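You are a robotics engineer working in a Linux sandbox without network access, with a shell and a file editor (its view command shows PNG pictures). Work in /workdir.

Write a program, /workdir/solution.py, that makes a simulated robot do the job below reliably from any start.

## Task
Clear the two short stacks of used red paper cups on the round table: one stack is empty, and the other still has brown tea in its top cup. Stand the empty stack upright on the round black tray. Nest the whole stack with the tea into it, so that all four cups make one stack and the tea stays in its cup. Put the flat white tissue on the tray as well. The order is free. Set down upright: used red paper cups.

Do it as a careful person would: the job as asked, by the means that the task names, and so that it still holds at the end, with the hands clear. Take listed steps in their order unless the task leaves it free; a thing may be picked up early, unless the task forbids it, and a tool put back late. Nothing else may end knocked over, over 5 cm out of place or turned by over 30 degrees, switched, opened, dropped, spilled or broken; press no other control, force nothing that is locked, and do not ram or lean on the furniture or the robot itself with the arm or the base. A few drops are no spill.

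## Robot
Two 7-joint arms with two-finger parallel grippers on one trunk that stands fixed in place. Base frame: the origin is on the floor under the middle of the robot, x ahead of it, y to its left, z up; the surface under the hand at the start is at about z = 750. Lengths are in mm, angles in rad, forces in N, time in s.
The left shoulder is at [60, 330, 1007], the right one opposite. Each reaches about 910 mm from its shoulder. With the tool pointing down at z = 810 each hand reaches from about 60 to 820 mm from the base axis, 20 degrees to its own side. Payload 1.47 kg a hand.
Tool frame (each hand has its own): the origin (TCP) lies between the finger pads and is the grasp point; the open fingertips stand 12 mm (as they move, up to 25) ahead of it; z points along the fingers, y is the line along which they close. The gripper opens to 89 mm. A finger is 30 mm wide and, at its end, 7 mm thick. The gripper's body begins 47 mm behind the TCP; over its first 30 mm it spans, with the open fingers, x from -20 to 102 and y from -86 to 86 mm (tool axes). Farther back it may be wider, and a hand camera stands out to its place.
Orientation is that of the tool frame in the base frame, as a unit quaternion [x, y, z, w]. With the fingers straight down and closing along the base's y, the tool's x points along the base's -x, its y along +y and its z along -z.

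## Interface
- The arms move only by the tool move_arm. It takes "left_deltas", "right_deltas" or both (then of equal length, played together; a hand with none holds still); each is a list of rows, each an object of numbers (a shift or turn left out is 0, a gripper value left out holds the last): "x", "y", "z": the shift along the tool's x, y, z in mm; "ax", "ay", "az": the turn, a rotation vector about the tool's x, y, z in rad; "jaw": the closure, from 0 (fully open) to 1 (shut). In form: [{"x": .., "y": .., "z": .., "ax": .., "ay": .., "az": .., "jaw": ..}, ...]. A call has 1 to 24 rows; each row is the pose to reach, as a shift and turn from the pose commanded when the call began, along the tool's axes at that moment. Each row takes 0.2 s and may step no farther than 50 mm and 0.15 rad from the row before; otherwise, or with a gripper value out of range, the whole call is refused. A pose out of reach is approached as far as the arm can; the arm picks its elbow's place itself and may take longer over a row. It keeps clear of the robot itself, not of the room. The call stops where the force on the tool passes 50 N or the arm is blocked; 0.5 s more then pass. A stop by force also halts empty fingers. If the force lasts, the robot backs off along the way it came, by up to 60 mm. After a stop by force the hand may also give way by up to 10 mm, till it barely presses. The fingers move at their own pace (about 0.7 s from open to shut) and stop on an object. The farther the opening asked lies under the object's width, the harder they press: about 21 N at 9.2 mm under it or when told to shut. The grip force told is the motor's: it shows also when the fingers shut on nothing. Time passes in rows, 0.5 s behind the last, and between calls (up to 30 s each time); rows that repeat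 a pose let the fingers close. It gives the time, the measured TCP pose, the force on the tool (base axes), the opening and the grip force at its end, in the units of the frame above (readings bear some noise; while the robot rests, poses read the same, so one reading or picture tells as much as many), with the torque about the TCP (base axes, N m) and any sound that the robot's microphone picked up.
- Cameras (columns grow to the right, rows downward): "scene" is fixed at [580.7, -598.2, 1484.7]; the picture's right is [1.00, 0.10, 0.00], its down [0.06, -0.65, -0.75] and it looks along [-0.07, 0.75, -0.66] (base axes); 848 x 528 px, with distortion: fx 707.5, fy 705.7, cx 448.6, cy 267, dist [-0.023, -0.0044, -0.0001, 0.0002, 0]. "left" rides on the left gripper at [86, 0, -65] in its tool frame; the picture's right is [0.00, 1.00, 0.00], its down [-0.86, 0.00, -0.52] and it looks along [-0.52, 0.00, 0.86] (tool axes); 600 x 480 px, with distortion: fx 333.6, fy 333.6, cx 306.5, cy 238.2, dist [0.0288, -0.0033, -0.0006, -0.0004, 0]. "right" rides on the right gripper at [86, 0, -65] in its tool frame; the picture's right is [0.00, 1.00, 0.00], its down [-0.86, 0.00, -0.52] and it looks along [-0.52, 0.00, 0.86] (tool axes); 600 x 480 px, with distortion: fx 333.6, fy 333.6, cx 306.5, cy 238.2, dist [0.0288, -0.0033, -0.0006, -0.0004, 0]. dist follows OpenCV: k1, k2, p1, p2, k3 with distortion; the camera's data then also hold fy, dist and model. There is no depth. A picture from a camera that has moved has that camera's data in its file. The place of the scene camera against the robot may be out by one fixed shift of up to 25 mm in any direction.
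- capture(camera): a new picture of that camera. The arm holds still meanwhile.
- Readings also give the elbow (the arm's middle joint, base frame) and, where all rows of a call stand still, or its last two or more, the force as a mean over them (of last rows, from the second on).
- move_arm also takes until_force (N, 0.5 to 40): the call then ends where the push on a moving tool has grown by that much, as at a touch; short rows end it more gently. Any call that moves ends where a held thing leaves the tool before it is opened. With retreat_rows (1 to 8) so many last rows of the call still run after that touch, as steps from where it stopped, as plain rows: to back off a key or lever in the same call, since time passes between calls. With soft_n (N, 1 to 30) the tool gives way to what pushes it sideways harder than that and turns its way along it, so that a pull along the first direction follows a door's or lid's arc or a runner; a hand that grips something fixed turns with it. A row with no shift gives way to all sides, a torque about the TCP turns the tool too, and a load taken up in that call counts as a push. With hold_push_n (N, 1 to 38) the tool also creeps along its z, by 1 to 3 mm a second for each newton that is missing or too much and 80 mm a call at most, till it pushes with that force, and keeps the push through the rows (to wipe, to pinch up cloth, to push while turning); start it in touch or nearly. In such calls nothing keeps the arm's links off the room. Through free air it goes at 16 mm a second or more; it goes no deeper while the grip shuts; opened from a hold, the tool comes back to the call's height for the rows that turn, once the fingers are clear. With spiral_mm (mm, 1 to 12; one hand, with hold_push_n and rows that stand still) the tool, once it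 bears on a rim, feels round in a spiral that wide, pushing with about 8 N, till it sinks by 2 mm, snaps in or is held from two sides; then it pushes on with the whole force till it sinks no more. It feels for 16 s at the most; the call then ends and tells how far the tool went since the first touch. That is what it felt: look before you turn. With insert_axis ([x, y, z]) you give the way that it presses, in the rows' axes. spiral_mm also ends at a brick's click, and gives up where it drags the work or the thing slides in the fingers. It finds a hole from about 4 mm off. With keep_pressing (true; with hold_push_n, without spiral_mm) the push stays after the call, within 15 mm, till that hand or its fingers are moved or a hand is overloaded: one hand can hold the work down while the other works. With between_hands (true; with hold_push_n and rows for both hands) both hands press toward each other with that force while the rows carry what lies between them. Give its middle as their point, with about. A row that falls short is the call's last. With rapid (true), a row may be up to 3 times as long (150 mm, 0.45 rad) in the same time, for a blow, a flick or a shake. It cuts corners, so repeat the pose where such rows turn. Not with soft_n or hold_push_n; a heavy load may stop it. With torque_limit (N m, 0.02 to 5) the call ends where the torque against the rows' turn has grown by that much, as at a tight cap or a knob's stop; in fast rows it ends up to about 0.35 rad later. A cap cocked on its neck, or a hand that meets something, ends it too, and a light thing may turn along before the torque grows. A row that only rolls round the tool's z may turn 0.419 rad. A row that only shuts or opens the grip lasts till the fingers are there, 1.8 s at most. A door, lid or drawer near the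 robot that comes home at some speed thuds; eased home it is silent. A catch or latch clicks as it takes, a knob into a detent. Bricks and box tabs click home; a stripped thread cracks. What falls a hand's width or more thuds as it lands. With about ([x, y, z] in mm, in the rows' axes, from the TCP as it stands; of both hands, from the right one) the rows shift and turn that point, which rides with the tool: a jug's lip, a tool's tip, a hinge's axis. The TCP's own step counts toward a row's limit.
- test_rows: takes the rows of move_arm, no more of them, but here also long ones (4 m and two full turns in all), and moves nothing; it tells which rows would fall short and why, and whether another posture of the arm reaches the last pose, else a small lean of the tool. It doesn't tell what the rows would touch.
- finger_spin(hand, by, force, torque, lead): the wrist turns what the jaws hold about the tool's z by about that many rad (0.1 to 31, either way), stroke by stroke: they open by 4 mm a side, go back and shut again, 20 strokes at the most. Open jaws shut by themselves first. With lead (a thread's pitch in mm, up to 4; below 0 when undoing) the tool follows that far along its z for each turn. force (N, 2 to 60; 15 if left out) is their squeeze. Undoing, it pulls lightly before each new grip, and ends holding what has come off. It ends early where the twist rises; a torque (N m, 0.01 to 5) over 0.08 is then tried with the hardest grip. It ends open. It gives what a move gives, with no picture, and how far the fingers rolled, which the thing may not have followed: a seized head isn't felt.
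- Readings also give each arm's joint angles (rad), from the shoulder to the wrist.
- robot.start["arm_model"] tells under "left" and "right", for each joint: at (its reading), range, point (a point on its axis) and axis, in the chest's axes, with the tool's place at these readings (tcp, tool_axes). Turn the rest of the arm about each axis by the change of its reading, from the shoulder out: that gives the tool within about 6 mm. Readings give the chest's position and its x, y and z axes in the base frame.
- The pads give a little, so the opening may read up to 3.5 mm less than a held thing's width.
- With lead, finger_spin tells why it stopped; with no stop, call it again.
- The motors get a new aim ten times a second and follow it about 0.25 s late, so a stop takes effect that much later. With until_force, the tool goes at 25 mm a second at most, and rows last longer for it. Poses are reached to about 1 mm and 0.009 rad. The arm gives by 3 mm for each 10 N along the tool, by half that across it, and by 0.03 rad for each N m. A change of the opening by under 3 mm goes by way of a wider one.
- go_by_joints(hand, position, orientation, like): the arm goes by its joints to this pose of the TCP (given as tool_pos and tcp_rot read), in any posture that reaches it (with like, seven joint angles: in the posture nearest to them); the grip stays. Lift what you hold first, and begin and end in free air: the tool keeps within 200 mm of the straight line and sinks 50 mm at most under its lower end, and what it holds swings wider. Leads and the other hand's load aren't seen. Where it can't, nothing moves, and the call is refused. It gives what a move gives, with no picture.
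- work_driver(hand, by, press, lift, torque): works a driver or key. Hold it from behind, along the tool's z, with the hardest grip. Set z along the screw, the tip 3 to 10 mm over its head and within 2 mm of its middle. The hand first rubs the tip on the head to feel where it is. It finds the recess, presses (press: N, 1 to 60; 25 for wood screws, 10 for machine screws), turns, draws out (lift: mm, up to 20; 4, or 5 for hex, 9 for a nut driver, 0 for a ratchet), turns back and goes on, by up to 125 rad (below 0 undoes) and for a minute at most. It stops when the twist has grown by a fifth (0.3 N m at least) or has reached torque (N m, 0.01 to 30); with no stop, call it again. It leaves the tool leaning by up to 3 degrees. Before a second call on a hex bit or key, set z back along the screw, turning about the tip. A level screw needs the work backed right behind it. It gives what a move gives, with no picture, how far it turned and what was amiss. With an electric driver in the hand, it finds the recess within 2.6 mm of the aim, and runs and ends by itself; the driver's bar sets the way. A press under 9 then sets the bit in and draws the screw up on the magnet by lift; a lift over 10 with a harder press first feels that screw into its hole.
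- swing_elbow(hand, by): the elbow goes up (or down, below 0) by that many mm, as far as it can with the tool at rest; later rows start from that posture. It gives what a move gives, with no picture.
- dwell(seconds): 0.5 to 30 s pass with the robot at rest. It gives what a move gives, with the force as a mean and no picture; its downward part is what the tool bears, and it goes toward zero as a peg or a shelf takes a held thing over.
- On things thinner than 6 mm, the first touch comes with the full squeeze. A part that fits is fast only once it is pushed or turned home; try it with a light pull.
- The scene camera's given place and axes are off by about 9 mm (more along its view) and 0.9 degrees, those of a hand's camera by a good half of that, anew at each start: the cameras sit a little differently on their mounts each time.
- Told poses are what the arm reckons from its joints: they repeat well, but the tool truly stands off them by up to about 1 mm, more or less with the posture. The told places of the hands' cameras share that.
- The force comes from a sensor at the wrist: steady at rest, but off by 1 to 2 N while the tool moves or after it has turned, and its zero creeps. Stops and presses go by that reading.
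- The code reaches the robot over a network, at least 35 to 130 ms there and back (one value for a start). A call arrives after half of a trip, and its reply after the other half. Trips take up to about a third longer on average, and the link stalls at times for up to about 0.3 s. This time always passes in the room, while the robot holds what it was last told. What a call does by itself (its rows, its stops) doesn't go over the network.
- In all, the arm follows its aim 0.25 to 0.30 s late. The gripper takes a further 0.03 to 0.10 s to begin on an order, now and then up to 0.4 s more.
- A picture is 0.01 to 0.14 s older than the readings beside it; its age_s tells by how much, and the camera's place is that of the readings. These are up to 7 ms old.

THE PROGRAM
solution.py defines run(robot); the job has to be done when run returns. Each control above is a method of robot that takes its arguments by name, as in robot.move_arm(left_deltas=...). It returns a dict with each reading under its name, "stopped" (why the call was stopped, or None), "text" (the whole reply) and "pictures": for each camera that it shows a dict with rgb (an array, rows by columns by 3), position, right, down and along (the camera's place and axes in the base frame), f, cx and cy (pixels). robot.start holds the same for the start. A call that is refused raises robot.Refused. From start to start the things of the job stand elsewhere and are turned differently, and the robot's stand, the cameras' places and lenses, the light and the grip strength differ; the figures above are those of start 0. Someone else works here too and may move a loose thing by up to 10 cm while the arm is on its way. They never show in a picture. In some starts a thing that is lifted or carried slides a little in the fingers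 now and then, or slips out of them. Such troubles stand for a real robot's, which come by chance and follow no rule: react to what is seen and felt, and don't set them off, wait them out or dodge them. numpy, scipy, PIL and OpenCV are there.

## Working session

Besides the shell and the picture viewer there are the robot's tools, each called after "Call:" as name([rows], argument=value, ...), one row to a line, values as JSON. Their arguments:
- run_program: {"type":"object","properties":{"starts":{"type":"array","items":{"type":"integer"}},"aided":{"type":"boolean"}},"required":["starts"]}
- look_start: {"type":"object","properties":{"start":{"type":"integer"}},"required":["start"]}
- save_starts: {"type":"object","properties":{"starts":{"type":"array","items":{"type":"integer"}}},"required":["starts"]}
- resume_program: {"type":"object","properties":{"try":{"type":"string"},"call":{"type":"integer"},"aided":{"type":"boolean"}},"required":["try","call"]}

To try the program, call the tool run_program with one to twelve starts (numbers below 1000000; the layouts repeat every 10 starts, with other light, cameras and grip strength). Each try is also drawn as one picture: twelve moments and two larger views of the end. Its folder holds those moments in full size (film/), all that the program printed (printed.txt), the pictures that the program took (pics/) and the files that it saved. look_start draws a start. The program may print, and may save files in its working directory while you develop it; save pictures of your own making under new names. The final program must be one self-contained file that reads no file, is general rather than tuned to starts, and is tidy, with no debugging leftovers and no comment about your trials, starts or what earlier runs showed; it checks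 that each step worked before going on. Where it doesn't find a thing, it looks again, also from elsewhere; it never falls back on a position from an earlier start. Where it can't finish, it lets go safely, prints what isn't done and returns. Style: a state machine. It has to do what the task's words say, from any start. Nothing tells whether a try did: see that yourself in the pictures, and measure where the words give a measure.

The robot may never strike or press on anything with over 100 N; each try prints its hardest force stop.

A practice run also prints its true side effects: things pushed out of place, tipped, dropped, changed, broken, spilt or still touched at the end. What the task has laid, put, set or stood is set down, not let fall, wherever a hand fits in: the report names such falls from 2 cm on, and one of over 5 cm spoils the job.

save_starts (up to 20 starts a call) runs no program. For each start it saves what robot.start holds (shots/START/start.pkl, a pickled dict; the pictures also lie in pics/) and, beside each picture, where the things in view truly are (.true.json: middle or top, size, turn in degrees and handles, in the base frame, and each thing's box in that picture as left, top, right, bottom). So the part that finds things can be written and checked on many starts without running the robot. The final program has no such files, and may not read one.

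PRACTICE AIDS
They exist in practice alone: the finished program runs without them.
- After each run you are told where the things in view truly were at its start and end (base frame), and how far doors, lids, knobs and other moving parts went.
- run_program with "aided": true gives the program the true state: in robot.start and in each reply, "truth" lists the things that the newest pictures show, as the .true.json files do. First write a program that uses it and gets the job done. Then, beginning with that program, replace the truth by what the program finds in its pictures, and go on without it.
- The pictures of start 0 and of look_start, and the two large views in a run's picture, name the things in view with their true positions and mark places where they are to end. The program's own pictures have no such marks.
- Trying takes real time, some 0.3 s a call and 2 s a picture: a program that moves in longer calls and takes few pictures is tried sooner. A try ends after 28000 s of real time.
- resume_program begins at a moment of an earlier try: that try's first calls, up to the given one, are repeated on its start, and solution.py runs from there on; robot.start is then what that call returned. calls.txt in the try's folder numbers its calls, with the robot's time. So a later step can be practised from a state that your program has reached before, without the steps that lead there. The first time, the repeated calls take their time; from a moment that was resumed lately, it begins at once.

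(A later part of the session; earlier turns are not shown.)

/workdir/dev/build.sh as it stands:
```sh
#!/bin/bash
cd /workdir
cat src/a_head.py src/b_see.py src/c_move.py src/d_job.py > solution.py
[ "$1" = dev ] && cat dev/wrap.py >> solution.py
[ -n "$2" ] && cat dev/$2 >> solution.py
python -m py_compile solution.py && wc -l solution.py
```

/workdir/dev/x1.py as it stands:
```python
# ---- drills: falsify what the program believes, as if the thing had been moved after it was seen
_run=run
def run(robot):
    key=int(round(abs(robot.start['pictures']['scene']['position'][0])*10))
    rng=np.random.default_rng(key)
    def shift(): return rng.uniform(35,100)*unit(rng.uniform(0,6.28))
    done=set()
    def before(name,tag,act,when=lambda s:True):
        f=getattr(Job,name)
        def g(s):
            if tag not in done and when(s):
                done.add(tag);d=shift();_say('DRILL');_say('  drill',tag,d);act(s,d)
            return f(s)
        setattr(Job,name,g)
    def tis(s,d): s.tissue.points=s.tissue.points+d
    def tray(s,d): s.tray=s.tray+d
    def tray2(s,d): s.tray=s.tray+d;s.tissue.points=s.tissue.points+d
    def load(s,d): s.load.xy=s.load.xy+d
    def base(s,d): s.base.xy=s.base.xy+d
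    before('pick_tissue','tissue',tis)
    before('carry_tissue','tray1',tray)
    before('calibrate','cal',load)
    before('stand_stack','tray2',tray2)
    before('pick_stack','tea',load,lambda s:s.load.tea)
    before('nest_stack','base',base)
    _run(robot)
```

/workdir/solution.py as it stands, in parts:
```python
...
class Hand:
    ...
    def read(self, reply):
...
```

Call:
run_program(starts=[205,208,201], aided=true)

```text
start 205: the program ran to its end; ended at 174 s after 92 calls; force stops 0; side effects: none; picture: runs/027_start205/film.png
truly, at the start (base frame, mm): used paper cup middle [470.0, -46.0, 804.0], turned 15.0 degrees; round tray middle [777.0, -38.0, 762.0], turned -4.0 degrees; used paper cup middle [463.0, 52.0, 804.0], turned 120.0 degrees; cup a top [470.0, -46.0, 764.0], turned -90.0 degrees; used tissue middle [415.0, 246.0, 750.0], its own corners [[320.0, 341.0, 750.0], [320.0, 151.0, 750.0], [510.0, 151.0, 750.0], [510.0, 341.0, 750.0]], 100% lying open; lipstick-stained paper cup middle [470.0, -46.0, 811.0], turned -90.0 degrees; paper cup of cold tea middle [463.0, 52.0, 811.0], turned -90.0 degrees
truly, at the end (base frame, mm): used paper cup middle [683.0, -53.0, 808.0], turned -53.0 degrees; round tray middle [777.0, -38.0, 762.0], turned -4.0 degrees; used paper cup middle [683.0, -54.0, 822.0], turned 98.0 degrees; cup a top [683.0, -53.0, 768.0], turned -158.0 degrees; used tissue middle [804.0, 24.0, 767.0], its own corners [[804.0, 91.0, 754.0], [736.0, 15.0, 762.0], [834.0, -69.0, 754.0], [854.0, 18.0, 761.0]], 36% lying open
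Done.

start 208: the program ran to its end; ended at 197 s after 106 calls; force stops 0; side effects: none; picture: runs/027_start208/film.png
truly, at the start (base frame, mm): used paper cup middle [470.0, 4.0, 804.0], turned 15.0 degrees; round tray middle [762.0, -100.0, 762.0], turned -165.0 degrees; used paper cup middle [463.0, 102.0, 804.0], turned 120.0 degrees; cup a top [470.0, 4.0, 764.0], turned -90.0 degrees; used tissue middle [415.0, 296.0, 750.0], its own corners [[320.0, 391.0, 750.0], [320.0, 201.0, 750.0], [510.0, 201.0, 750.0], [510.0, 391.0, 750.0]], 100% lying open; paper cup of cold tea middle [463.0, 102.0, 811.0], turned -90.0 degrees; lipstick-stained paper cup middle [470.0, 4.0, 811.0], turned -90.0 degrees
truly, at the end (base frame, mm): used paper cup middle [664.0, -112.0, 808.0], turned -45.0 degrees; round tray middle [762.0, -100.0, 762.0], turned -165.0 degrees; used paper cup middle [664.0, -113.0, 822.0], turned 90.0 degrees; cup a top [664.0, -113.0, 768.0], turned -150.0 degrees; used tissue middle [770.0, -32.0, 769.0], its own corners [[797.0, 13.0, 764.0], [706.0, -36.0, 763.0], [844.0, -65.0, 755.0], [786.0, -29.0, 756.0]], 40% lying open
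Done.

start 201: the program ran to its end; ended at 170 s after 92 calls; force stops 0; side effects: none; picture: runs/027_start201/film.png
truly, at the start (base frame, mm): used paper cup middle [470.0, -46.0, 804.0], turned 15.0 degrees; round tray middle [776.0, -9.0, 762.0], turned 14.0 degrees; used paper cup middle [463.0, 52.0, 804.0], turned 120.0 degrees; cup a top [470.0, -46.0, 764.0], turned -90.0 degrees; used tissue middle [415.0, 246.0, 750.0], its own corners [[320.0, 341.0, 750.0], [320.0, 151.0, 750.0], [510.0, 151.0, 750.0], [510.0, 341.0, 750.0]], 100% lying open; lipstick-stained paper cup middle [470.0, -46.0, 811.0], turned -90.0 degrees; paper cup of cold tea middle [463.0, 52.0, 811.0], turned -90.0 degrees
truly, at the end (base frame, mm): used paper cup middle [687.0, -34.0, 808.0], turned -45.0 degrees; round tray middle [776.0, -9.0, 762.0], turned 14.0 degrees; used paper cup middle [686.0, -34.0, 822.0], turned 107.0 degrees; cup a top [686.0, -34.0, 768.0], turned -150.0 degrees; used tissue middle [772.0, 41.0, 768.0], its own corners [[753.0, 70.0, 772.0], [690.0, 19.0, 758.0], [859.0, 21.0, 754.0], [778.0, -11.0, 758.0]], 34% lying open
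Done.
```

```bash
cd /workdir && dev/build.sh dev x1.py && python -m pyflakes src/a_head.py 2>/dev/null | head -3; cat src/a_head.py | sed -n 18,70p; for n in $(grep -oE "\b[A-Z][A-Z_]{2,}\b" src/a_head.py | sort -u); do c=$(cat src/*.py | grep -cw $n); [ $c -lt 2 ] && echo "used once: $n"; done; awk 'length>115{print FILENAME": "FNR": "length}' src/*.py; grep -n -i "start\b\|trial\|run \|debug" src/*.py | grep "#\|\"\"\"" 
```

```text
1038 solution.py
from scipy.spatial.transform import Rotation

deg = np.radians

# The things.
TABLE_Z, TABLE_NEAR_EDGE = 750.0, 200.0
TRAY_RADIUS, TRAY_HEIGHT, TRAY_FLOOR = 175.0, 24.0, 4.0
TRAY_EDGE_Z = TABLE_Z + TRAY_HEIGHT - 2
TRAY_STANDING_ROOM = 120.0      # a cup this near the middle stands wholly on the flat floor
CUP_RADIUS, CUP_HEIGHT, NEST_PITCH, RIM_ROLL = 41.5, 108.0, 7.0, 1.7
TEA_BROWN = 1.24                # red over green in the depth of a cup that holds tea
TISSUE_SIDE, TISSUE_HANG = 190.0, 135.0
FLAT_SHARE, CRUMPLED_SHARE = 0.15, 0.08     # the least of a tissue's area that counts as one

# The robot.
SHOULDER_X, SHOULDER_Y = 60.0, 330.0
OPEN = 89.0
FINGER_ROW, BODY_ROW = 0.58, 0.9    # how far down a picture the fingers and the gripper's body begin
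SAFE_Z = 960.0                  # an empty hand passes over everything at this height
SWING_Z = 1030.0                # from this height up a move by the joints clears everything
UPRIGHT_REACH = 690.0           # farther from the shoulder the fingers have to lean
WRIST_LEAN = 110.0              # the reach that leaning gains, and that turning aside loses again
# Poses of the left hand (x, y, z, heading, tilt); the right hand's are mirrored.
PARK = (330, 400, 1100, deg(-10), deg(25))
PARK_POSTURE = (0.0, -0.7, 0.0, 2.0, 0.0, 1.0, 0.0)     # elbow up, each roll joint in mid-range
LOOKOUTS = ((400, 160, 1120, deg(-20), deg(25)), (620, 80, 1090, deg(-25), deg(35)),
            (420, 380, 1120, deg(0), deg(25)), (380, -20, 1120, deg(-40), deg(25)),
            (700, 280, 1090, deg(-5), deg(35)))
# What hangs low enough to meet a stack, as discs (ahead, aside, radius) from the TCP.
FINGERS = ((0, 58, 22), (0, -58, 22))
GRIPPER = ((-20, 45, 50), (-20, -45, 50), (65, 0, 55))
LEANING_GRIPPER = GRIPPER + ((-65, 35, 55), (-65, -35, 55))

# Handling cups.
CUP_TILT, CUP_REACH = deg(25), 760.0
GRIP_WIDTH, EASED_WIDTH = 66.0, 81.0    # a firm hold that the rims spring back from; a loose one
STAND_GRIP, NEST_GRIP = 23.0, 13.0  # the TCP under the top rim when a stack is gripped
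HOVER, LIFT = 35.0, 45.0        # the TCP over a rim for the last look; the lift for carrying
FINGERTIP_DROP = 23.0           # the TCP over a rim that the holding fingers' tips rest on
MOST_SLIDE = 8.0

# Handling the tissue.
PINCH_WIDTHS, PINCH_PUSH, THICKEST_PINCH = (45.0, 55.0, 38.0), 3.5, 12.0
SHED_WIDTHS = (40.0, 12.0, 25.0)
LAY_TILT, LAY_REACH, LAY_HEIGHT = deg(35), 825.0, 41.0

MOST_TISSUE_TRIES, MOST_REGRIPS, MOST_BLIND_SURVEYS, MOST_SETBACKS = 7, 3, 2, 20
src/c_move.py:56:        """Run rows. True if they ended at a touch that was asked for."""
src/d_job.py:419:        """Take a held thing back the way it came, set it down and start over."""
```

Call:
run_program(starts=[43,252,215], aided=true)

```text
start 43: the program ran to its end; ended at 259 s after 149 calls; force stops 0; side effects: none; picture: runs/028_start43/film.png
truly, at the start (base frame, mm): used paper cup middle [420.0, -46.0, 804.0], turned 15.0 degrees; round tray middle [712.0, -4.0, 762.0], turned -113.0 degrees; used paper cup middle [413.0, 52.0, 804.0], turned 120.0 degrees; used tissue middle [365.0, 246.0, 750.0], its own corners [[270.0, 341.0, 750.0], [270.0, 151.0, 750.0], [460.0, 151.0, 750.0], [460.0, 341.0, 750.0]], 100% lying open; lipstick-stained paper cup middle [420.0, -46.0, 811.0], turned -90.0 degrees; paper cup of cold tea middle [413.0, 52.0, 811.0], turned -90.0 degrees
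truly, at the end (base frame, mm): used paper cup middle [632.0, -46.0, 808.0], turned -45.0 degrees; round tray middle [712.0, -4.0, 762.0], turned -113.0 degrees; used paper cup middle [632.0, -46.0, 822.0], turned 97.0 degrees; cup a top [632.0, -46.0, 768.0], turned -150.0 degrees; used tissue middle [733.0, 36.0, 768.0], its own corners [[688.0, 121.0, 765.0], [687.0, -49.0, 755.0], [808.0, 70.0, 754.0], [792.0, 48.0, 761.0]], 47% lying open
PICK_TISSUE: the tissue is no longer where it was seen
PICK_STACK: a stack is no longer where it was seen
STAND_STACK: the tray is no longer where it was seen
PICK_STACK: a stack is no longer where it was seen
NEST_STACK: the empty stack is no longer where it was seen
Done.

start 252: the program ran to its end; ended at 227 s after 141 calls; force stops 0; side effects: none; picture: runs/028_start252/film.png
truly, at the start (base frame, mm): used paper cup middle [420.0, -46.0, 804.0], turned 15.0 degrees; round tray middle [735.0, 112.0, 762.0], turned -167.0 degrees; used paper cup middle [413.0, 52.0, 804.0], turned 120.0 degrees; cup a top [420.0, -46.0, 764.0], turned -90.0 degrees; used tissue middle [365.0, 246.0, 750.0], its own corners [[270.0, 341.0, 750.0], [270.0, 151.0, 750.0], [460.0, 151.0, 750.0], [460.0, 341.0, 750.0]], 100% lying open; lipstick-stained paper cup middle [420.0, -46.0, 811.0], turned -90.0 degrees; paper cup of cold tea middle [413.0, 52.0, 811.0], turned -90.0 degrees
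truly, at the end (base frame, mm): used paper cup middle [680.0, 45.0, 808.0], turned -41.0 degrees; round tray middle [735.0, 112.0, 762.0], turned -167.0 degrees; used paper cup middle [680.0, 45.0, 822.0], turned 101.0 degrees; cup a top [680.0, 45.0, 768.0], turned -146.0 degrees; used tissue middle [762.0, 112.0, 769.0], its own corners [[702.0, 185.0, 756.0], [769.0, 97.0, 759.0], [804.0, 98.0, 774.0], [835.0, 103.0, 754.0]], 34% lying open
PICK_STACK: a stack is no longer where it was seen
STAND_STACK: the tray is no longer where it was seen
PICK_STACK: a stack is no longer where it was seen
NEST_STACK: the empty stack is no longer where it was seen
Done.

start 215: the program ran to its end; ended at 254 s after 147 calls; force stops 0; side effects: none; picture: runs/028_start215/film.png
truly, at the start (base frame, mm): used paper cup middle [470.0, -46.0, 804.0], turned 15.0 degrees; round tray middle [777.0, -38.0, 762.0], turned -4.0 degrees; used paper cup middle [463.0, 52.0, 804.0], turned 120.0 degrees; cup a top [470.0, -46.0, 764.0], turned -90.0 degrees; used tissue middle [415.0, 246.0, 750.0], its own corners [[320.0, 341.0, 750.0], [320.0, 151.0, 750.0], [510.0, 151.0, 750.0], [510.0, 341.0, 750.0]], 100% lying open; paper cup of cold tea middle [463.0, 52.0, 811.0], turned -90.0 degrees; lipstick-stained paper cup middle [470.0, -46.0, 811.0], turned -90.0 degrees
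truly, at the end (base frame, mm): used paper cup middle [687.0, -57.0, 808.0], turned -45.0 degrees; round tray middle [777.0, -38.0, 762.0], turned -4.0 degrees; used paper cup middle [687.0, -57.0, 822.0], turned 102.0 degrees; cup a top [687.0, -57.0, 768.0], turned -150.0 degrees; used tissue middle [816.0, -32.0, 765.0], its own corners [[779.0, 63.0, 754.0], [755.0, -109.0, 755.0], [902.0, -15.0, 754.0], [853.0, -97.0, 754.0]], 51% lying open
PICK_TISSUE: the tissue is no longer where it was seen
PICK_STACK: a stack is no longer where it was seen
STAND_STACK: the tray is no longer where it was seen
PICK_STACK: a stack is no longer where it was seen
NEST_STACK: the empty stack is no longer where it was seen
Done.
```

```bash
cd /workdir && cat dev/build.sh && dev/build.sh && tail -n 8 solution.py && wc -l solution.py && python -c "import ast;ast.parse(open('solution.py').read())" && grep -n -E "open\(|pickle|truth|imwrite|\.save" solution.py
```

```text
#!/bin/bash
cd /workdir
cat src/a_head.py src/b_see.py src/c_move.py src/d_job.py > solution.py
[ "$1" = dev ] && cat dev/wrap.py >> solution.py
[ -n "$2" ] && cat dev/$2 >> solution.py
python -m py_compile solution.py && wc -l solution.py
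965 solution.py
        self.let_go()
        if self.setbacks >= MOST_SETBACKS or self.blind_surveys > MOST_BLIND_SURVEYS:
            return State.END
        return State.UNWIND


def run(robot):
    Job(robot).run()
965 solution.py
```

```bash
cd /workdir && cat src/a_head.py src/b_see.py
```

```text
"""Clear two stacks of paper cups and a tissue onto a round tray.

A state machine surveys the table with the hand cameras, does the next open
step (tissue, empty stack, stack with the tea) and surveys again, so each step
is checked by sight and a failed one is taken up from what is then seen.

Lengths are in mm, angles in rad, forces in N. A hand's pose is its TCP, a
heading and a tilt: the fingers lean from straight down toward the heading and
close level, across it. The hand's camera then rides ahead and looks down.
"""
from dataclasses import dataclass
from enum import Enum, auto

import cv2
import numpy as np
from scipy import ndimage
from scipy.optimize import least_squares
from scipy.spatial.transform import Rotation

deg = np.radians

# The things.
TABLE_Z, TABLE_NEAR_EDGE = 750.0, 200.0
TRAY_RADIUS, TRAY_HEIGHT, TRAY_FLOOR = 175.0, 24.0, 4.0
TRAY_EDGE_Z = TABLE_Z + TRAY_HEIGHT - 2
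TRAY_STANDING_ROOM = 120.0      # a cup this near the middle stands wholly on the flat floor
CUP_RADIUS, CUP_HEIGHT, NEST_PITCH, RIM_ROLL = 41.5, 108.0, 7.0, 1.7
TEA_BROWN = 1.24                # red over green in the depth of a cup that holds tea
TISSUE_SIDE, TISSUE_HANG = 190.0, 135.0
FLAT_SHARE, CRUMPLED_SHARE = 0.15, 0.08     # the least of a tissue's area that counts as one

# The robot.
SHOULDER_X, SHOULDER_Y = 60.0, 330.0
OPEN = 89.0
FINGER_ROW, BODY_ROW = 0.58, 0.9    # how far down a picture the fingers and the gripper's body begin
SAFE_Z = 960.0                  # an empty hand passes over everything at this height
SWING_Z = 1030.0                # from this height up a move by the joints clears everything
UPRIGHT_REACH = 690.0           # farther from the shoulder the fingers have to lean
WRIST_LEAN = 110.0              # the reach that leaning gains, and that turning aside loses again
# Poses of the left hand (x, y, z, heading, tilt); the right hand's are mirrored.
PARK = (330, 400, 1100, deg(-10), deg(25))
PARK_POSTURE = (0.0, -0.7, 0.0, 2.0, 0.0, 1.0, 0.0)     # elbow up, each roll joint in mid-range
LOOKOUTS = ((400, 160, 1120, deg(-20), deg(25)), (620, 80, 1090, deg(-25), deg(35)),
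            (420, 380, 1120, deg(0), deg(25)), (380, -20, 1120, deg(-40), deg(25)),
            (700, 280, 1090, deg(-5), deg(35)))
# What hangs low enough to meet a stack, as discs (ahead, aside, radius) from the TCP.
FINGERS = ((0, 58, 22), (0, -58, 22))
GRIPPER = ((-20, 45, 50), (-20, -45, 50), (65, 0, 55))
LEANING_GRIPPER = GRIPPER + ((-65, 35, 55), (-65, -35, 55))

# Handling cups.
CUP_TILT, CUP_REACH = deg(25), 760.0
GRIP_WIDTH, EASED_WIDTH = 66.0, 81.0    # a firm hold that the rims spring back from; a loose one
STAND_GRIP, NEST_GRIP = 23.0, 13.0  # the TCP under the top rim when a stack is gripped
HOVER, LIFT = 35.0, 45.0        # the TCP over a rim for the last look; the lift for carrying
FINGERTIP_DROP = 23.0           # the TCP over a rim that the holding fingers' tips rest on
MOST_SLIDE = 8.0

# Handling the tissue.
PINCH_WIDTHS, PINCH_PUSH, THICKEST_PINCH = (45.0, 55.0, 38.0), 3.5, 12.0
SHED_WIDTHS = (40.0, 12.0, 25.0)
LAY_TILT, LAY_REACH, LAY_HEIGHT = deg(35), 825.0, 41.0

MOST_TISSUE_TRIES, MOST_REGRIPS, MOST_BLIND_SURVEYS, MOST_SETBACKS = 7, 3, 2, 20


# ------------------------------------------------------------------ seeing

def unit(angle):
    """Level unit vector(s) at an angle from the base's x."""
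    return np.stack([np.cos(angle), np.sin(angle)], axis=-1)


def gap(a, b):
    return float(np.linalg.norm(np.subtract(a[:2], b[:2])))


class View:
    """A hand camera's picture, with the error of its mount taken out."""

    def __init__(self, picture, mount):
        self.rgb = np.asarray(picture["rgb"], np.float32)
        self.pale = self.rgb.min(axis=2)
        self.lens = np.array([[picture["f"], 0, picture["cx"]],
                              [0, picture.get("fy", picture["f"]), picture["cy"]],
                              [0, 0, 1]], float)
        self.dist = np.asarray(picture.get("dist", np.zeros(5)), float)
        self.told_eye = np.asarray(picture["position"], float)
        self.told_axes = np.column_stack([picture[k] for k in ("right", "down", "along")])
        self.eye, self.axes = self.placed(mount)
        self.clear = np.ones(self.pale.shape, np.float32)

    def placed(self, mount):
        """The camera's place and axes for a shift and turn of its mount."""
        return (self.told_eye + self.told_axes @ mount[:3],
                self.told_axes @ Rotation.from_rotvec(mount[3:]).as_matrix())

    def rays(self, xy, z):
        """Directions to points at height z, in the camera's axes."""
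        points = np.concatenate([xy, np.full(xy.shape[:-1] + (1,), z)], axis=-1)
        return (points - self.eye) @ self.axes

    def pixels(self, xy, z):
        rays = self.rays(xy, z)
        depth = np.maximum(rays[..., 2], 1e-3)
        x, y = np.clip(rays[..., 0] / depth, -2, 2), np.clip(rays[..., 1] / depth, -2, 2)
        k1, k2, p1, p2, k3 = self.dist
        r2 = x * x + y * y
        bend = 1 + r2 * (k1 + r2 * (k2 + r2 * k3))
        u = x * bend + 2 * p1 * x * y + p2 * (r2 + 2 * x * x)
        v = y * bend + p1 * (r2 + 2 * y * y) + 2 * p2 * x * y
        return np.stack([self.lens[0, 0] * u + self.lens[0, 2],
                         self.lens[1, 1] * v + self.lens[1, 2]], axis=-1).astype(np.float32)

    def sample(self, image, xy, z):
        """The image's values at a 2-D array of points, and which of them show."""
        where = self.pixels(xy, z)
        return (cv2.remap(image, where, None, cv2.INTER_LINEAR),
                cv2.remap(self.clear, where, None, cv2.INTER_LINEAR) > 0.999)

    def hide(self, xy, top, foot, radius):
        """Leave an upright cylinder out of all later searches."""
        ring = xy + radius * unit(np.linspace(0, 2 * np.pi, 48))
        outline = np.concatenate([self.pixels(ring, top),
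                                  self.pixels(xy + 0.7 * (ring - xy), foot)])
        cv2.fillConvexPoly(self.clear, cv2.convexHull(outline).astype(np.int32), 0)


def grid(centre, half, cell):
    """A square array of level points around a centre."""
    steps = np.arange(-int(half / cell), int(half / cell) + 1) * cell
    return np.stack(np.meshgrid(steps, steps, indexing="ij"), axis=-1) + centre[:2]


def ring_peaks(view, image, z, radius, near, within, cell, sign, least_seen):
    """Likely middles of a disc that is brighter (sign 1) or darker (-1) than
    its surroundings, as (score, xy), best first."""
    inner, outer = radius - 1.5 * cell - 1, radius + 1.5 * cell + 1.5
    border = int(outer / cell) + 1
    size = 2 * int(within / cell) + 1
    points = grid(near, (size // 2 + border + 0.5) * cell, cell)
    values, seen = view.sample(image, points, z)
    values = sign * np.log(cv2.GaussianBlur(values, (0, 0), 0.6) + 8)
    votes, counts = np.zeros((2, size, size), np.float32)
    spokes = unit(np.linspace(0, 2 * np.pi, 64, endpoint=False))
    for spoke in spokes:
        a, b = (tuple(slice(k, k + size) for k in border + np.round(spoke * r / cell).astype(int))
                for r in (inner, outer))
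        both = seen[a] & seen[b]
        votes += both * np.clip((values[a] - values[b]) / 0.35, -0.5, 1)
        counts += both
    score = votes / np.maximum(counts, least_seen * len(spokes))
    score = cv2.GaussianBlur(score, (0, 0), 1.0)
    peaks = np.argwhere((score == ndimage.maximum_filter(score, int(radius / cell))) & (score > 0.4))
    found = [(float(score[i, j]), points[i + border, j + border]) for i, j in peaks]
    return sorted(found, key=lambda peak: -peak[0])[:8]


def circle_through(points):
    """Least-squares circle: middle and radius."""
    mean = points.mean(axis=0)
    p = points - mean
    a, b, c = np.linalg.lstsq(np.column_stack([2 * p, np.ones(len(p))]),
                              (p * p).sum(axis=1), rcond=None)[0]
    return mean + (a, b), float(np.sqrt(c + a * a + b * b))


def trace_ring(view, image, z, middle, radius, band, sign, tolerance):
    """Fit a circle to the edge near a guess. Gives middle, radius, the edge
    points that agree and their share of the whole ring, or None."""
    spokes = unit(np.linspace(0, 2 * np.pi, 120, endpoint=False))
    pick = np.random.default_rng(0)
    for width in (band, 0.6 * band):
        radii = radius + np.linspace(-width, width, 61)
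        values, seen = view.sample(image, middle + spokes[:, None] * radii[:, None], z)
        fall = -sign * ndimage.gaussian_filter1d(values, 3, axis=1, order=1, mode="nearest")
        at = fall.argmax(axis=1)
        rows = np.arange(len(spokes))
        step = sign * (values[rows, np.maximum(at - 12, 0)] - values[rows, np.minimum(at + 12, 60)])
        good = seen.all(axis=1) & (at > 1) & (at < 59) & (step > 0.1 * values[rows, at] + 2)
        edge = (middle + spokes * radii[at, None])[good]
        if len(edge) < 20:
            return None
        best = np.zeros(len(edge), bool)
        for _ in range(40):
            c, r = circle_through(edge[pick.choice(len(edge), 4, replace=False)])
            agree = np.abs(np.linalg.norm(edge - c, axis=1) - r) < tolerance
            if abs(r - radius) < width and agree.sum() > best.sum():
                best = agree
        if best.sum() < 20:
            return None
        edge = edge[best]
        middle, radius = circle_through(edge)
    return middle, radius, edge, len(edge) / len(spokes)


@dataclass
class Rim:
    """The top rim of a stack as one view shows it."""
    xy: np.ndarray      # its middle, if it lies at the height that was expected
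    free: np.ndarray    # its middle and top as its known size gives them
    brown: float        # how brown its depth shows
    score: float
    rays: np.ndarray
    view: View


def inspect_opening(view, xy, z):
    """Whether a disc looks like the inside of a cup, and how brown its darkest
    part is (red over green, with the white lip as 1)."""
    points = grid(xy, CUP_RADIUS, 1.0)
    radius = np.linalg.norm(points - xy, axis=-1)
    colours, seen = view.sample(view.rgb, points, z)
    lip = colours[seen & (radius > CUP_RADIUS - 7) & (radius < CUP_RADIUS - 1)]
    inside = colours[seen & (radius < CUP_RADIUS - 7)]
    if len(lip) < 50 or len(inside) < 50:
        return False, 0.0
    white = np.percentile(lip, 70, axis=0) + 1
    red, green, _ = (inside / white).T
    is_cup = white.min() > 0.65 * white.max() and np.percentile(green, 5) < 0.8
    dark = green <= np.percentile(green, 15)
    return is_cup, float((red[dark].mean() + 0.01) / (green[dark].mean() + 0.01))


def find_rims(view, top, near, within, least_seen=0.6):
    """The cup rims with their top at about that height, best first."""
    z = top - RIM_ROLL
    height = view.eye[2] - z
    cell = float(np.clip(height / 220, 1.0, 2.0))
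    rims = []
    for score, xy in ring_peaks(view, view.pale, z, CUP_RADIUS, near, within, cell, 1, least_seen):
        ring = trace_ring(view, view.pale, z, xy, CUP_RADIUS, 3 + 2 * cell, 1, 0.2 + height / 400)
        if ring is None or ring[3] < 0.6 * least_seen:
            continue
        xy, radius, edge, share = ring
        is_cup, brown = inspect_opening(view, xy, z)
        if is_cup and abs(radius - CUP_RADIUS) < 4.5 and score * share > 0.6 * least_seen:
            free = view.eye + (np.append(xy, z) - view.eye) * CUP_RADIUS / radius + (0, 0, RIM_ROLL)
            rims.append(Rim(xy, free, brown, score * share, view.rays(edge, z), view))
    return sorted(rims, key=lambda rim: -rim.score)


def measure_rim(view, tops, near, within, least_seen=0.6):
    """The one rim near a place whose top is at about one of these heights."""
    found = [rim for top in tops for rim in find_rims(view, top, near, within, least_seen)]
    if not found:
        return None
    rough = max(found, key=lambda rim: rim.score)
    return (find_rims(view, rough.free[2], rough.free[:2], 6, least_seen) or [rough])[0]


def find_held_rim(view, tcp, heading, width):
    """Middle and top of the rim that the fingers squeeze to an oval, or None."""
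    arc = unit(np.linspace(-1.9, 1.9, 60))
    across = np.array([unit(heading), unit(heading + np.pi / 2)])
    middles = grid(tcp, 15, 1.0).reshape(-1, 1, 2)
    best, best_score = None, 0.4
    for top in tcp[2] + np.arange(-16.0, STAND_GRIP + 7):
        inner, outer = (
            view.sample(view.pale, middles + arc * (CUP_RADIUS + grow, width / 2 - 1 + grow) @ across,
                        top - RIM_ROLL)[0] for grow in (-1.0, 1.5))
        scores = np.clip((inner - outer) / (inner + 8) / 0.7, -0.5, 1).mean(axis=1)
        if scores.max() > best_score:
            best, best_score = np.append(middles[scores.argmax(), 0], top), scores.max()
    return best


def find_tray(view, near, within, least_seen=0.45):
    """The middle of the round black tray, or None."""
    z = TRAY_EDGE_Z
    blue = np.ascontiguousarray(view.rgb[..., 2])
    for _, xy in ring_peaks(view, blue, z, TRAY_RADIUS, near, within, 4.0, -1, least_seen):
        ring = trace_ring(view, blue, z, xy, TRAY_RADIUS, 14, -1, 2.0)
        if ring is None or ring[3] < 0.55 * least_seen or abs(ring[1] - TRAY_RADIUS) > 12:
            continue
        xy, _, edge, _ = ring
        points = grid(xy, TRAY_RADIUS + 60, 4.0)
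        radius = np.linalg.norm(points - xy, axis=-1)
        values, seen = view.sample(blue, points, z)
        floor = values[seen & (radius < TRAY_RADIUS - 20)]
        table = values[seen & (radius > TRAY_RADIUS + 20)]
        if len(floor) > 200 and len(table) > 200 and np.percentile(floor, 40) < 0.75 * np.median(table):
            return xy
    return None


def tray_in_place(view, tray):
    """Whether the short arc of the tray's edge that a low view shows is where it was."""
    blue = np.ascontiguousarray(view.rgb[..., 2])
    peaks = ring_peaks(view, blue, TRAY_EDGE_Z, TRAY_RADIUS, tray, 120, 4.0, -1, 0.15)
    return any(gap(xy, tray) < 25 and score > 0.85 * peaks[0][0] for score, xy in peaks)


@dataclass
class Tissue:
    points: np.ndarray  # all of it that shows
    depth: np.ndarray   # how far each point lies inside its outline
    whole: bool         # whether none of it runs out of the picture

    @property
    def middle(self):
        return self.points.mean(axis=0)


def find_tissue(view, near, within, least_share=CRUMPLED_SHARE):
    """The white, sharply bounded patch that covers at least that share of a
    spread tissue, or None."""
    cell = 2.0
    points = grid(near, within + TISSUE_HANG, cell)
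    values, seen = view.sample(view.pale, points, TABLE_Z + TRAY_FLOOR)
    seen &= points[..., 0] > TABLE_NEAR_EDGE
    seen &= view.pixels(points, TABLE_Z)[..., 1] < BODY_ROW * len(view.pale)
    dull, white = np.percentile(view.pale, [35, 99.8])
    values = cv2.GaussianBlur(values, (0, 0), 0.6)
    sharpness = 1 - ndimage.minimum_filter(values, 5) / (ndimage.maximum_filter(values, 5) + 1)
    inland = ndimage.binary_erosion(seen, iterations=3)
    disc = cv2.getStructuringElement(cv2.MORPH_ELLIPSE, (7, 7))
    best, best_score = None, 0.0
    for level in np.linspace(dull, white, 9)[2:-1]:
        bright = cv2.morphologyEx(((values > level) & seen).astype(np.uint8), cv2.MORPH_OPEN, disc)
        count, labels, stats, _ = cv2.connectedComponentsWithStats(bright)
        for label in range(1, count):
            share = stats[label, cv2.CC_STAT_AREA] * cell ** 2 / TISSUE_SIDE ** 2
            if not least_share < share < 1.35:
                continue
            patch = ndimage.binary_fill_holes(labels == label)
            border = ndimage.binary_dilation(patch) & ~patch
            if (inland[border].mean() < 0.4 or gap(points[patch].mean(axis=0), near) > within
                    or np.median(values[patch]) < max(1.6 * dull, 0.66 * white)):
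                continue
            edge = np.percentile(sharpness[border & inland], [15, 30, 50]).mean()
            if edge > 0.3 and edge * share ** 0.5 > best_score:
                best, best_score = (patch, inland[border].mean() > 0.95), edge * share ** 0.5
    if best is None:
        return None
    patch, whole = best
    return Tissue(points[patch], ndimage.distance_transform_edt(patch)[patch] * cell, whole)


def fit_mount(rims, top):
    """The error of a camera's mount from several views of one rim at a known
    height, and the worst disagreement that is left between them."""
    def circles(mount):
        found = []
        for rim in rims:
            eye, axes = rim.view.placed(mount)
            rays = rim.rays @ axes.T
            xy, radius = circle_through(eye[:2] + rays[:, :2] * (top - RIM_ROLL - eye[2]) / rays[:, 2:])
            found.append((*xy, radius))
        found = np.array(found)
        return found[:, :2] - found[:, :2].mean(axis=0), found[:, 2] - CUP_RADIUS

    def misfit(mount):
        offsets, sizes = circles(mount)
        return np.concatenate([offsets.ravel() / 0.5, sizes / 0.35, mount[:3] / 6.0, mount[3:] / 0.007])

    mount = least_squares(misfit, np.zeros(6), x_scale=[1, 1, 1, 0.002, 0.002, 0.002]).x
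    return mount, float(np.abs(circles(mount)[0]).max())
```

```bash
cd /workdir && cat src/c_move.py
```

```text
# ------------------------------------------------------------------ moving

class Setback(Exception):
    """A step did not work."""


def tool_axes(heading, tilt):
    ahead = unit(heading)
    x = np.append(np.cos(tilt) * ahead, np.sin(tilt))
    z = np.append(np.sin(tilt) * ahead, -np.cos(tilt))
    return np.column_stack([x, np.cross(z, x), z])


def jaw_for(width):
    return float(np.clip(1 - width / OPEN, 0, 1))


class Hand:
    """One arm with its gripper and camera."""

    def __init__(self, robot, name):
        self.robot, self.name = robot, name
        self.side = 1 if name == "left" else -1
        self.shoulder = np.array([SHOULDER_X, self.side * SHOULDER_Y])
        self.mount, self.calibrated = np.zeros(6), False
        self.wound = True       # whether a joint may be near the end of its range
        self.read(robot.start)

    def read(self, reply):
        self.pos = np.array(reply[f"{self.name}_tool_pos"], float)
        self.axes = Rotation.from_quat(reply[f"{self.name}_tcp_rot"]).as_matrix()
        self.width = reply[f"{self.name}_grip_width"]
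        self.squeeze = reply[f"{self.name}_gripper_force"]
        self.tilt = np.arctan2(self.axes[2, 0], -self.axes[2, 2])
        self.heading = np.arctan2(self.axes[0, 1], -self.axes[1, 1])
        if self.side * self.heading > deg(120):     # each wrist winds inward only
            self.heading -= self.side * 2 * np.pi

    def pose(self):
        return self.pos[:2], self.pos[2], self.heading, self.tilt

    def bearing(self, xy):
        """The heading from the shoulder to a place."""
        return float(np.arctan2(xy[1] - self.shoulder[1], xy[0] - self.shoulder[0]))

    def within(self, xy, reach):
        """The nearest place to xy that is no farther than that from the shoulder."""
        return self.shoulder + min(gap(xy, self.shoulder), reach) * unit(self.bearing(xy))

    def look(self):
        return View(self.robot.capture(camera=self.name)["pictures"][self.name], self.mount)

    def play(self, rows, **options):
        """Run rows. True if they ended at a touch that was asked for."""
        reply = self.robot.move_arm(**{f"{self.name}_deltas": rows}, **options)
        self.read(reply)
        stopped = reply["stopped"]
        if stopped and not ("until_force" in options and "changed" in stopped):
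            raise Setback(stopped)
        return bool(stopped)

    def move(self, xy=None, z=None, heading=None, tilt=None, step=30.0, width=None, touch=None):
        """Go straight to a pose, by so many mm a row; what is left out stays.
        True if a push of `touch` N ended the move."""
        start = np.array([*self.pos, self.heading, self.tilt])
        goal = np.array([*(start[:2] if xy is None else xy[:2])] + [
            old if new is None else new for old, new in zip(start[2:], (z, heading, tilt))])
        way = goal - start
        count = int(np.ceil(max(1, np.linalg.norm(way[:3]) / step, np.linalg.norm(way[3:]) / 0.12)))
        poses = np.linspace(start, goal, count + 1)[1:]
        options = {} if touch is None else {"until_force": touch}
        for part in np.array_split(poses, int(np.ceil(count / 24))):
            rows = []
            for pose in part:
                shift = (pose[:3] - self.pos) @ self.axes
                turn = Rotation.from_matrix(self.axes.T @ tool_axes(*pose[3:])).as_rotvec()
                rows.append(dict(zip(("x", "y", "z", "ax", "ay", "az"), map(float, (*shift, *turn)))))
                if width is not None:
                    rows[-1]["jaw"] = jaw_for(width)
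            if self.play(rows, **options):
                return True
            if np.linalg.norm(self.pos - part[-1, :3]) > 10 or abs(self.heading - part[-1, 3]) > 0.15:
                self.wound = True
                raise Setback(f"the {self.name} hand fell short of its aim")
        return False

    def grip(self, width):
        self.play([{"jaw": jaw_for(width)}] * 2)

    def pinch(self, push):
        """Shut the fingers while they bear on a surface."""
        widths = np.append(np.linspace(self.width, 0, 6)[1:], (0, 0))
        self.play([{"jaw": jaw_for(width)} for width in widths], hold_push_n=push)

    def lower(self, xy, touch_z, slack):
        """Sink gently to a touch that is due at that height of the TCP."""
        for z, step, push in ((touch_z + slack + 4, 8.0, 3.0), (touch_z - slack, 2.5, 2.0)):
            if self.pos[2] > z and self.move(xy, z, step=step, touch=push):
                if self.pos[2] < touch_z + slack:
                    return
                if self.move(xy, z, step=2.5, touch=push):
                    if self.pos[2] < touch_z + slack:
                        return
                    raise Setback("something is in the way below the hand")
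        raise Setback("nothing was felt where the hand should have come down")

    def rise(self):
        if self.pos[2] < SAFE_Z - 5:
            self.move(z=SAFE_Z, step=18.0)

    def travel(self, xy, z, heading, tilt, width=OPEN):
        """Take the empty hand over everything to a pose no lower than SAFE_Z."""
        self.rise()
        self.move(xy, z, heading, tilt, step=40.0, width=width)

    def station(self, x, y, z, heading, tilt):
        self.travel((x, self.side * y), z, self.side * heading, tilt)

    def park(self):
        if gap(self.pos, (PARK[0], self.side * PARK[1])) > 20:
            self.station(*PARK)

    def unwind(self):
        """Park by the joints, in a posture that leaves room for every turn."""
        if self.pos[2] < SWING_Z - 5:
            self.move(z=SWING_Z, step=18.0)
        self.wound = False
        x, y, z, heading, tilt = PARK
        turn = Rotation.from_matrix(tool_axes(self.side * heading, tilt)).as_quat()
        reply = self.robot.go_by_joints(hand=self.name, position=[x, self.side * y, z],
                                        orientation=turn.tolist(), like=list(PARK_POSTURE))
        self.read(reply)
        if reply["stopped"]:
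            raise Setback(reply["stopped"])


def clear_pose(hand, places, parts, stacks):
    """The place and heading that best keep these parts off the stacks; among
    equals, the heading nearest to the arm's own and the first place."""
    def room(pose):
        xy, heading = pose
        across = np.array([unit(heading), unit(heading + np.pi / 2)])
        return min([gap(xy + np.dot(part[:2], across), stack.xy) - part[2] - CUP_RADIUS
                    for part in parts for stack in stacks] + [35.0])

    turns = sorted(deg(np.arange(-60, 61, 10)), key=abs)
    pose = max(((xy, hand.bearing(xy) + turn) for turn in turns for xy in places
                if turn == 0 or gap(xy, hand.shoulder) + WRIST_LEAN * (1 - np.cos(turn)) < LAY_REACH),
               key=room)
    if room(pose) < 4:
        raise Setback("a stack leaves the hand no room")
    return pose


def clear_route(hand, goal, stacks, clearance):
    """Level waypoints from the hand to a goal, around the stacks."""
    start = hand.pos[:2]

    def free(a, b):
        line = np.linspace(a, b, 40)
        return all(np.linalg.norm(line - stack.xy, axis=1).min() + 3
                   > min(clearance, gap(stack.xy, start), gap(stack.xy, goal)) for stack in stacks)

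    if free(start, goal):
        return [goal]
    corners = grid((start + goal) / 2, 260, 20).reshape(-1, 2)
    for corner in sorted(corners, key=lambda c: gap(start, c) + gap(c, goal)):
        if (corner[0] > TABLE_NEAR_EDGE + 100 and gap(corner, hand.shoulder) < CUP_REACH
                and free(start, corner) and free(corner, goal)):
            return [corner, goal]
    raise Setback("the stacks leave no way to the tray")
```

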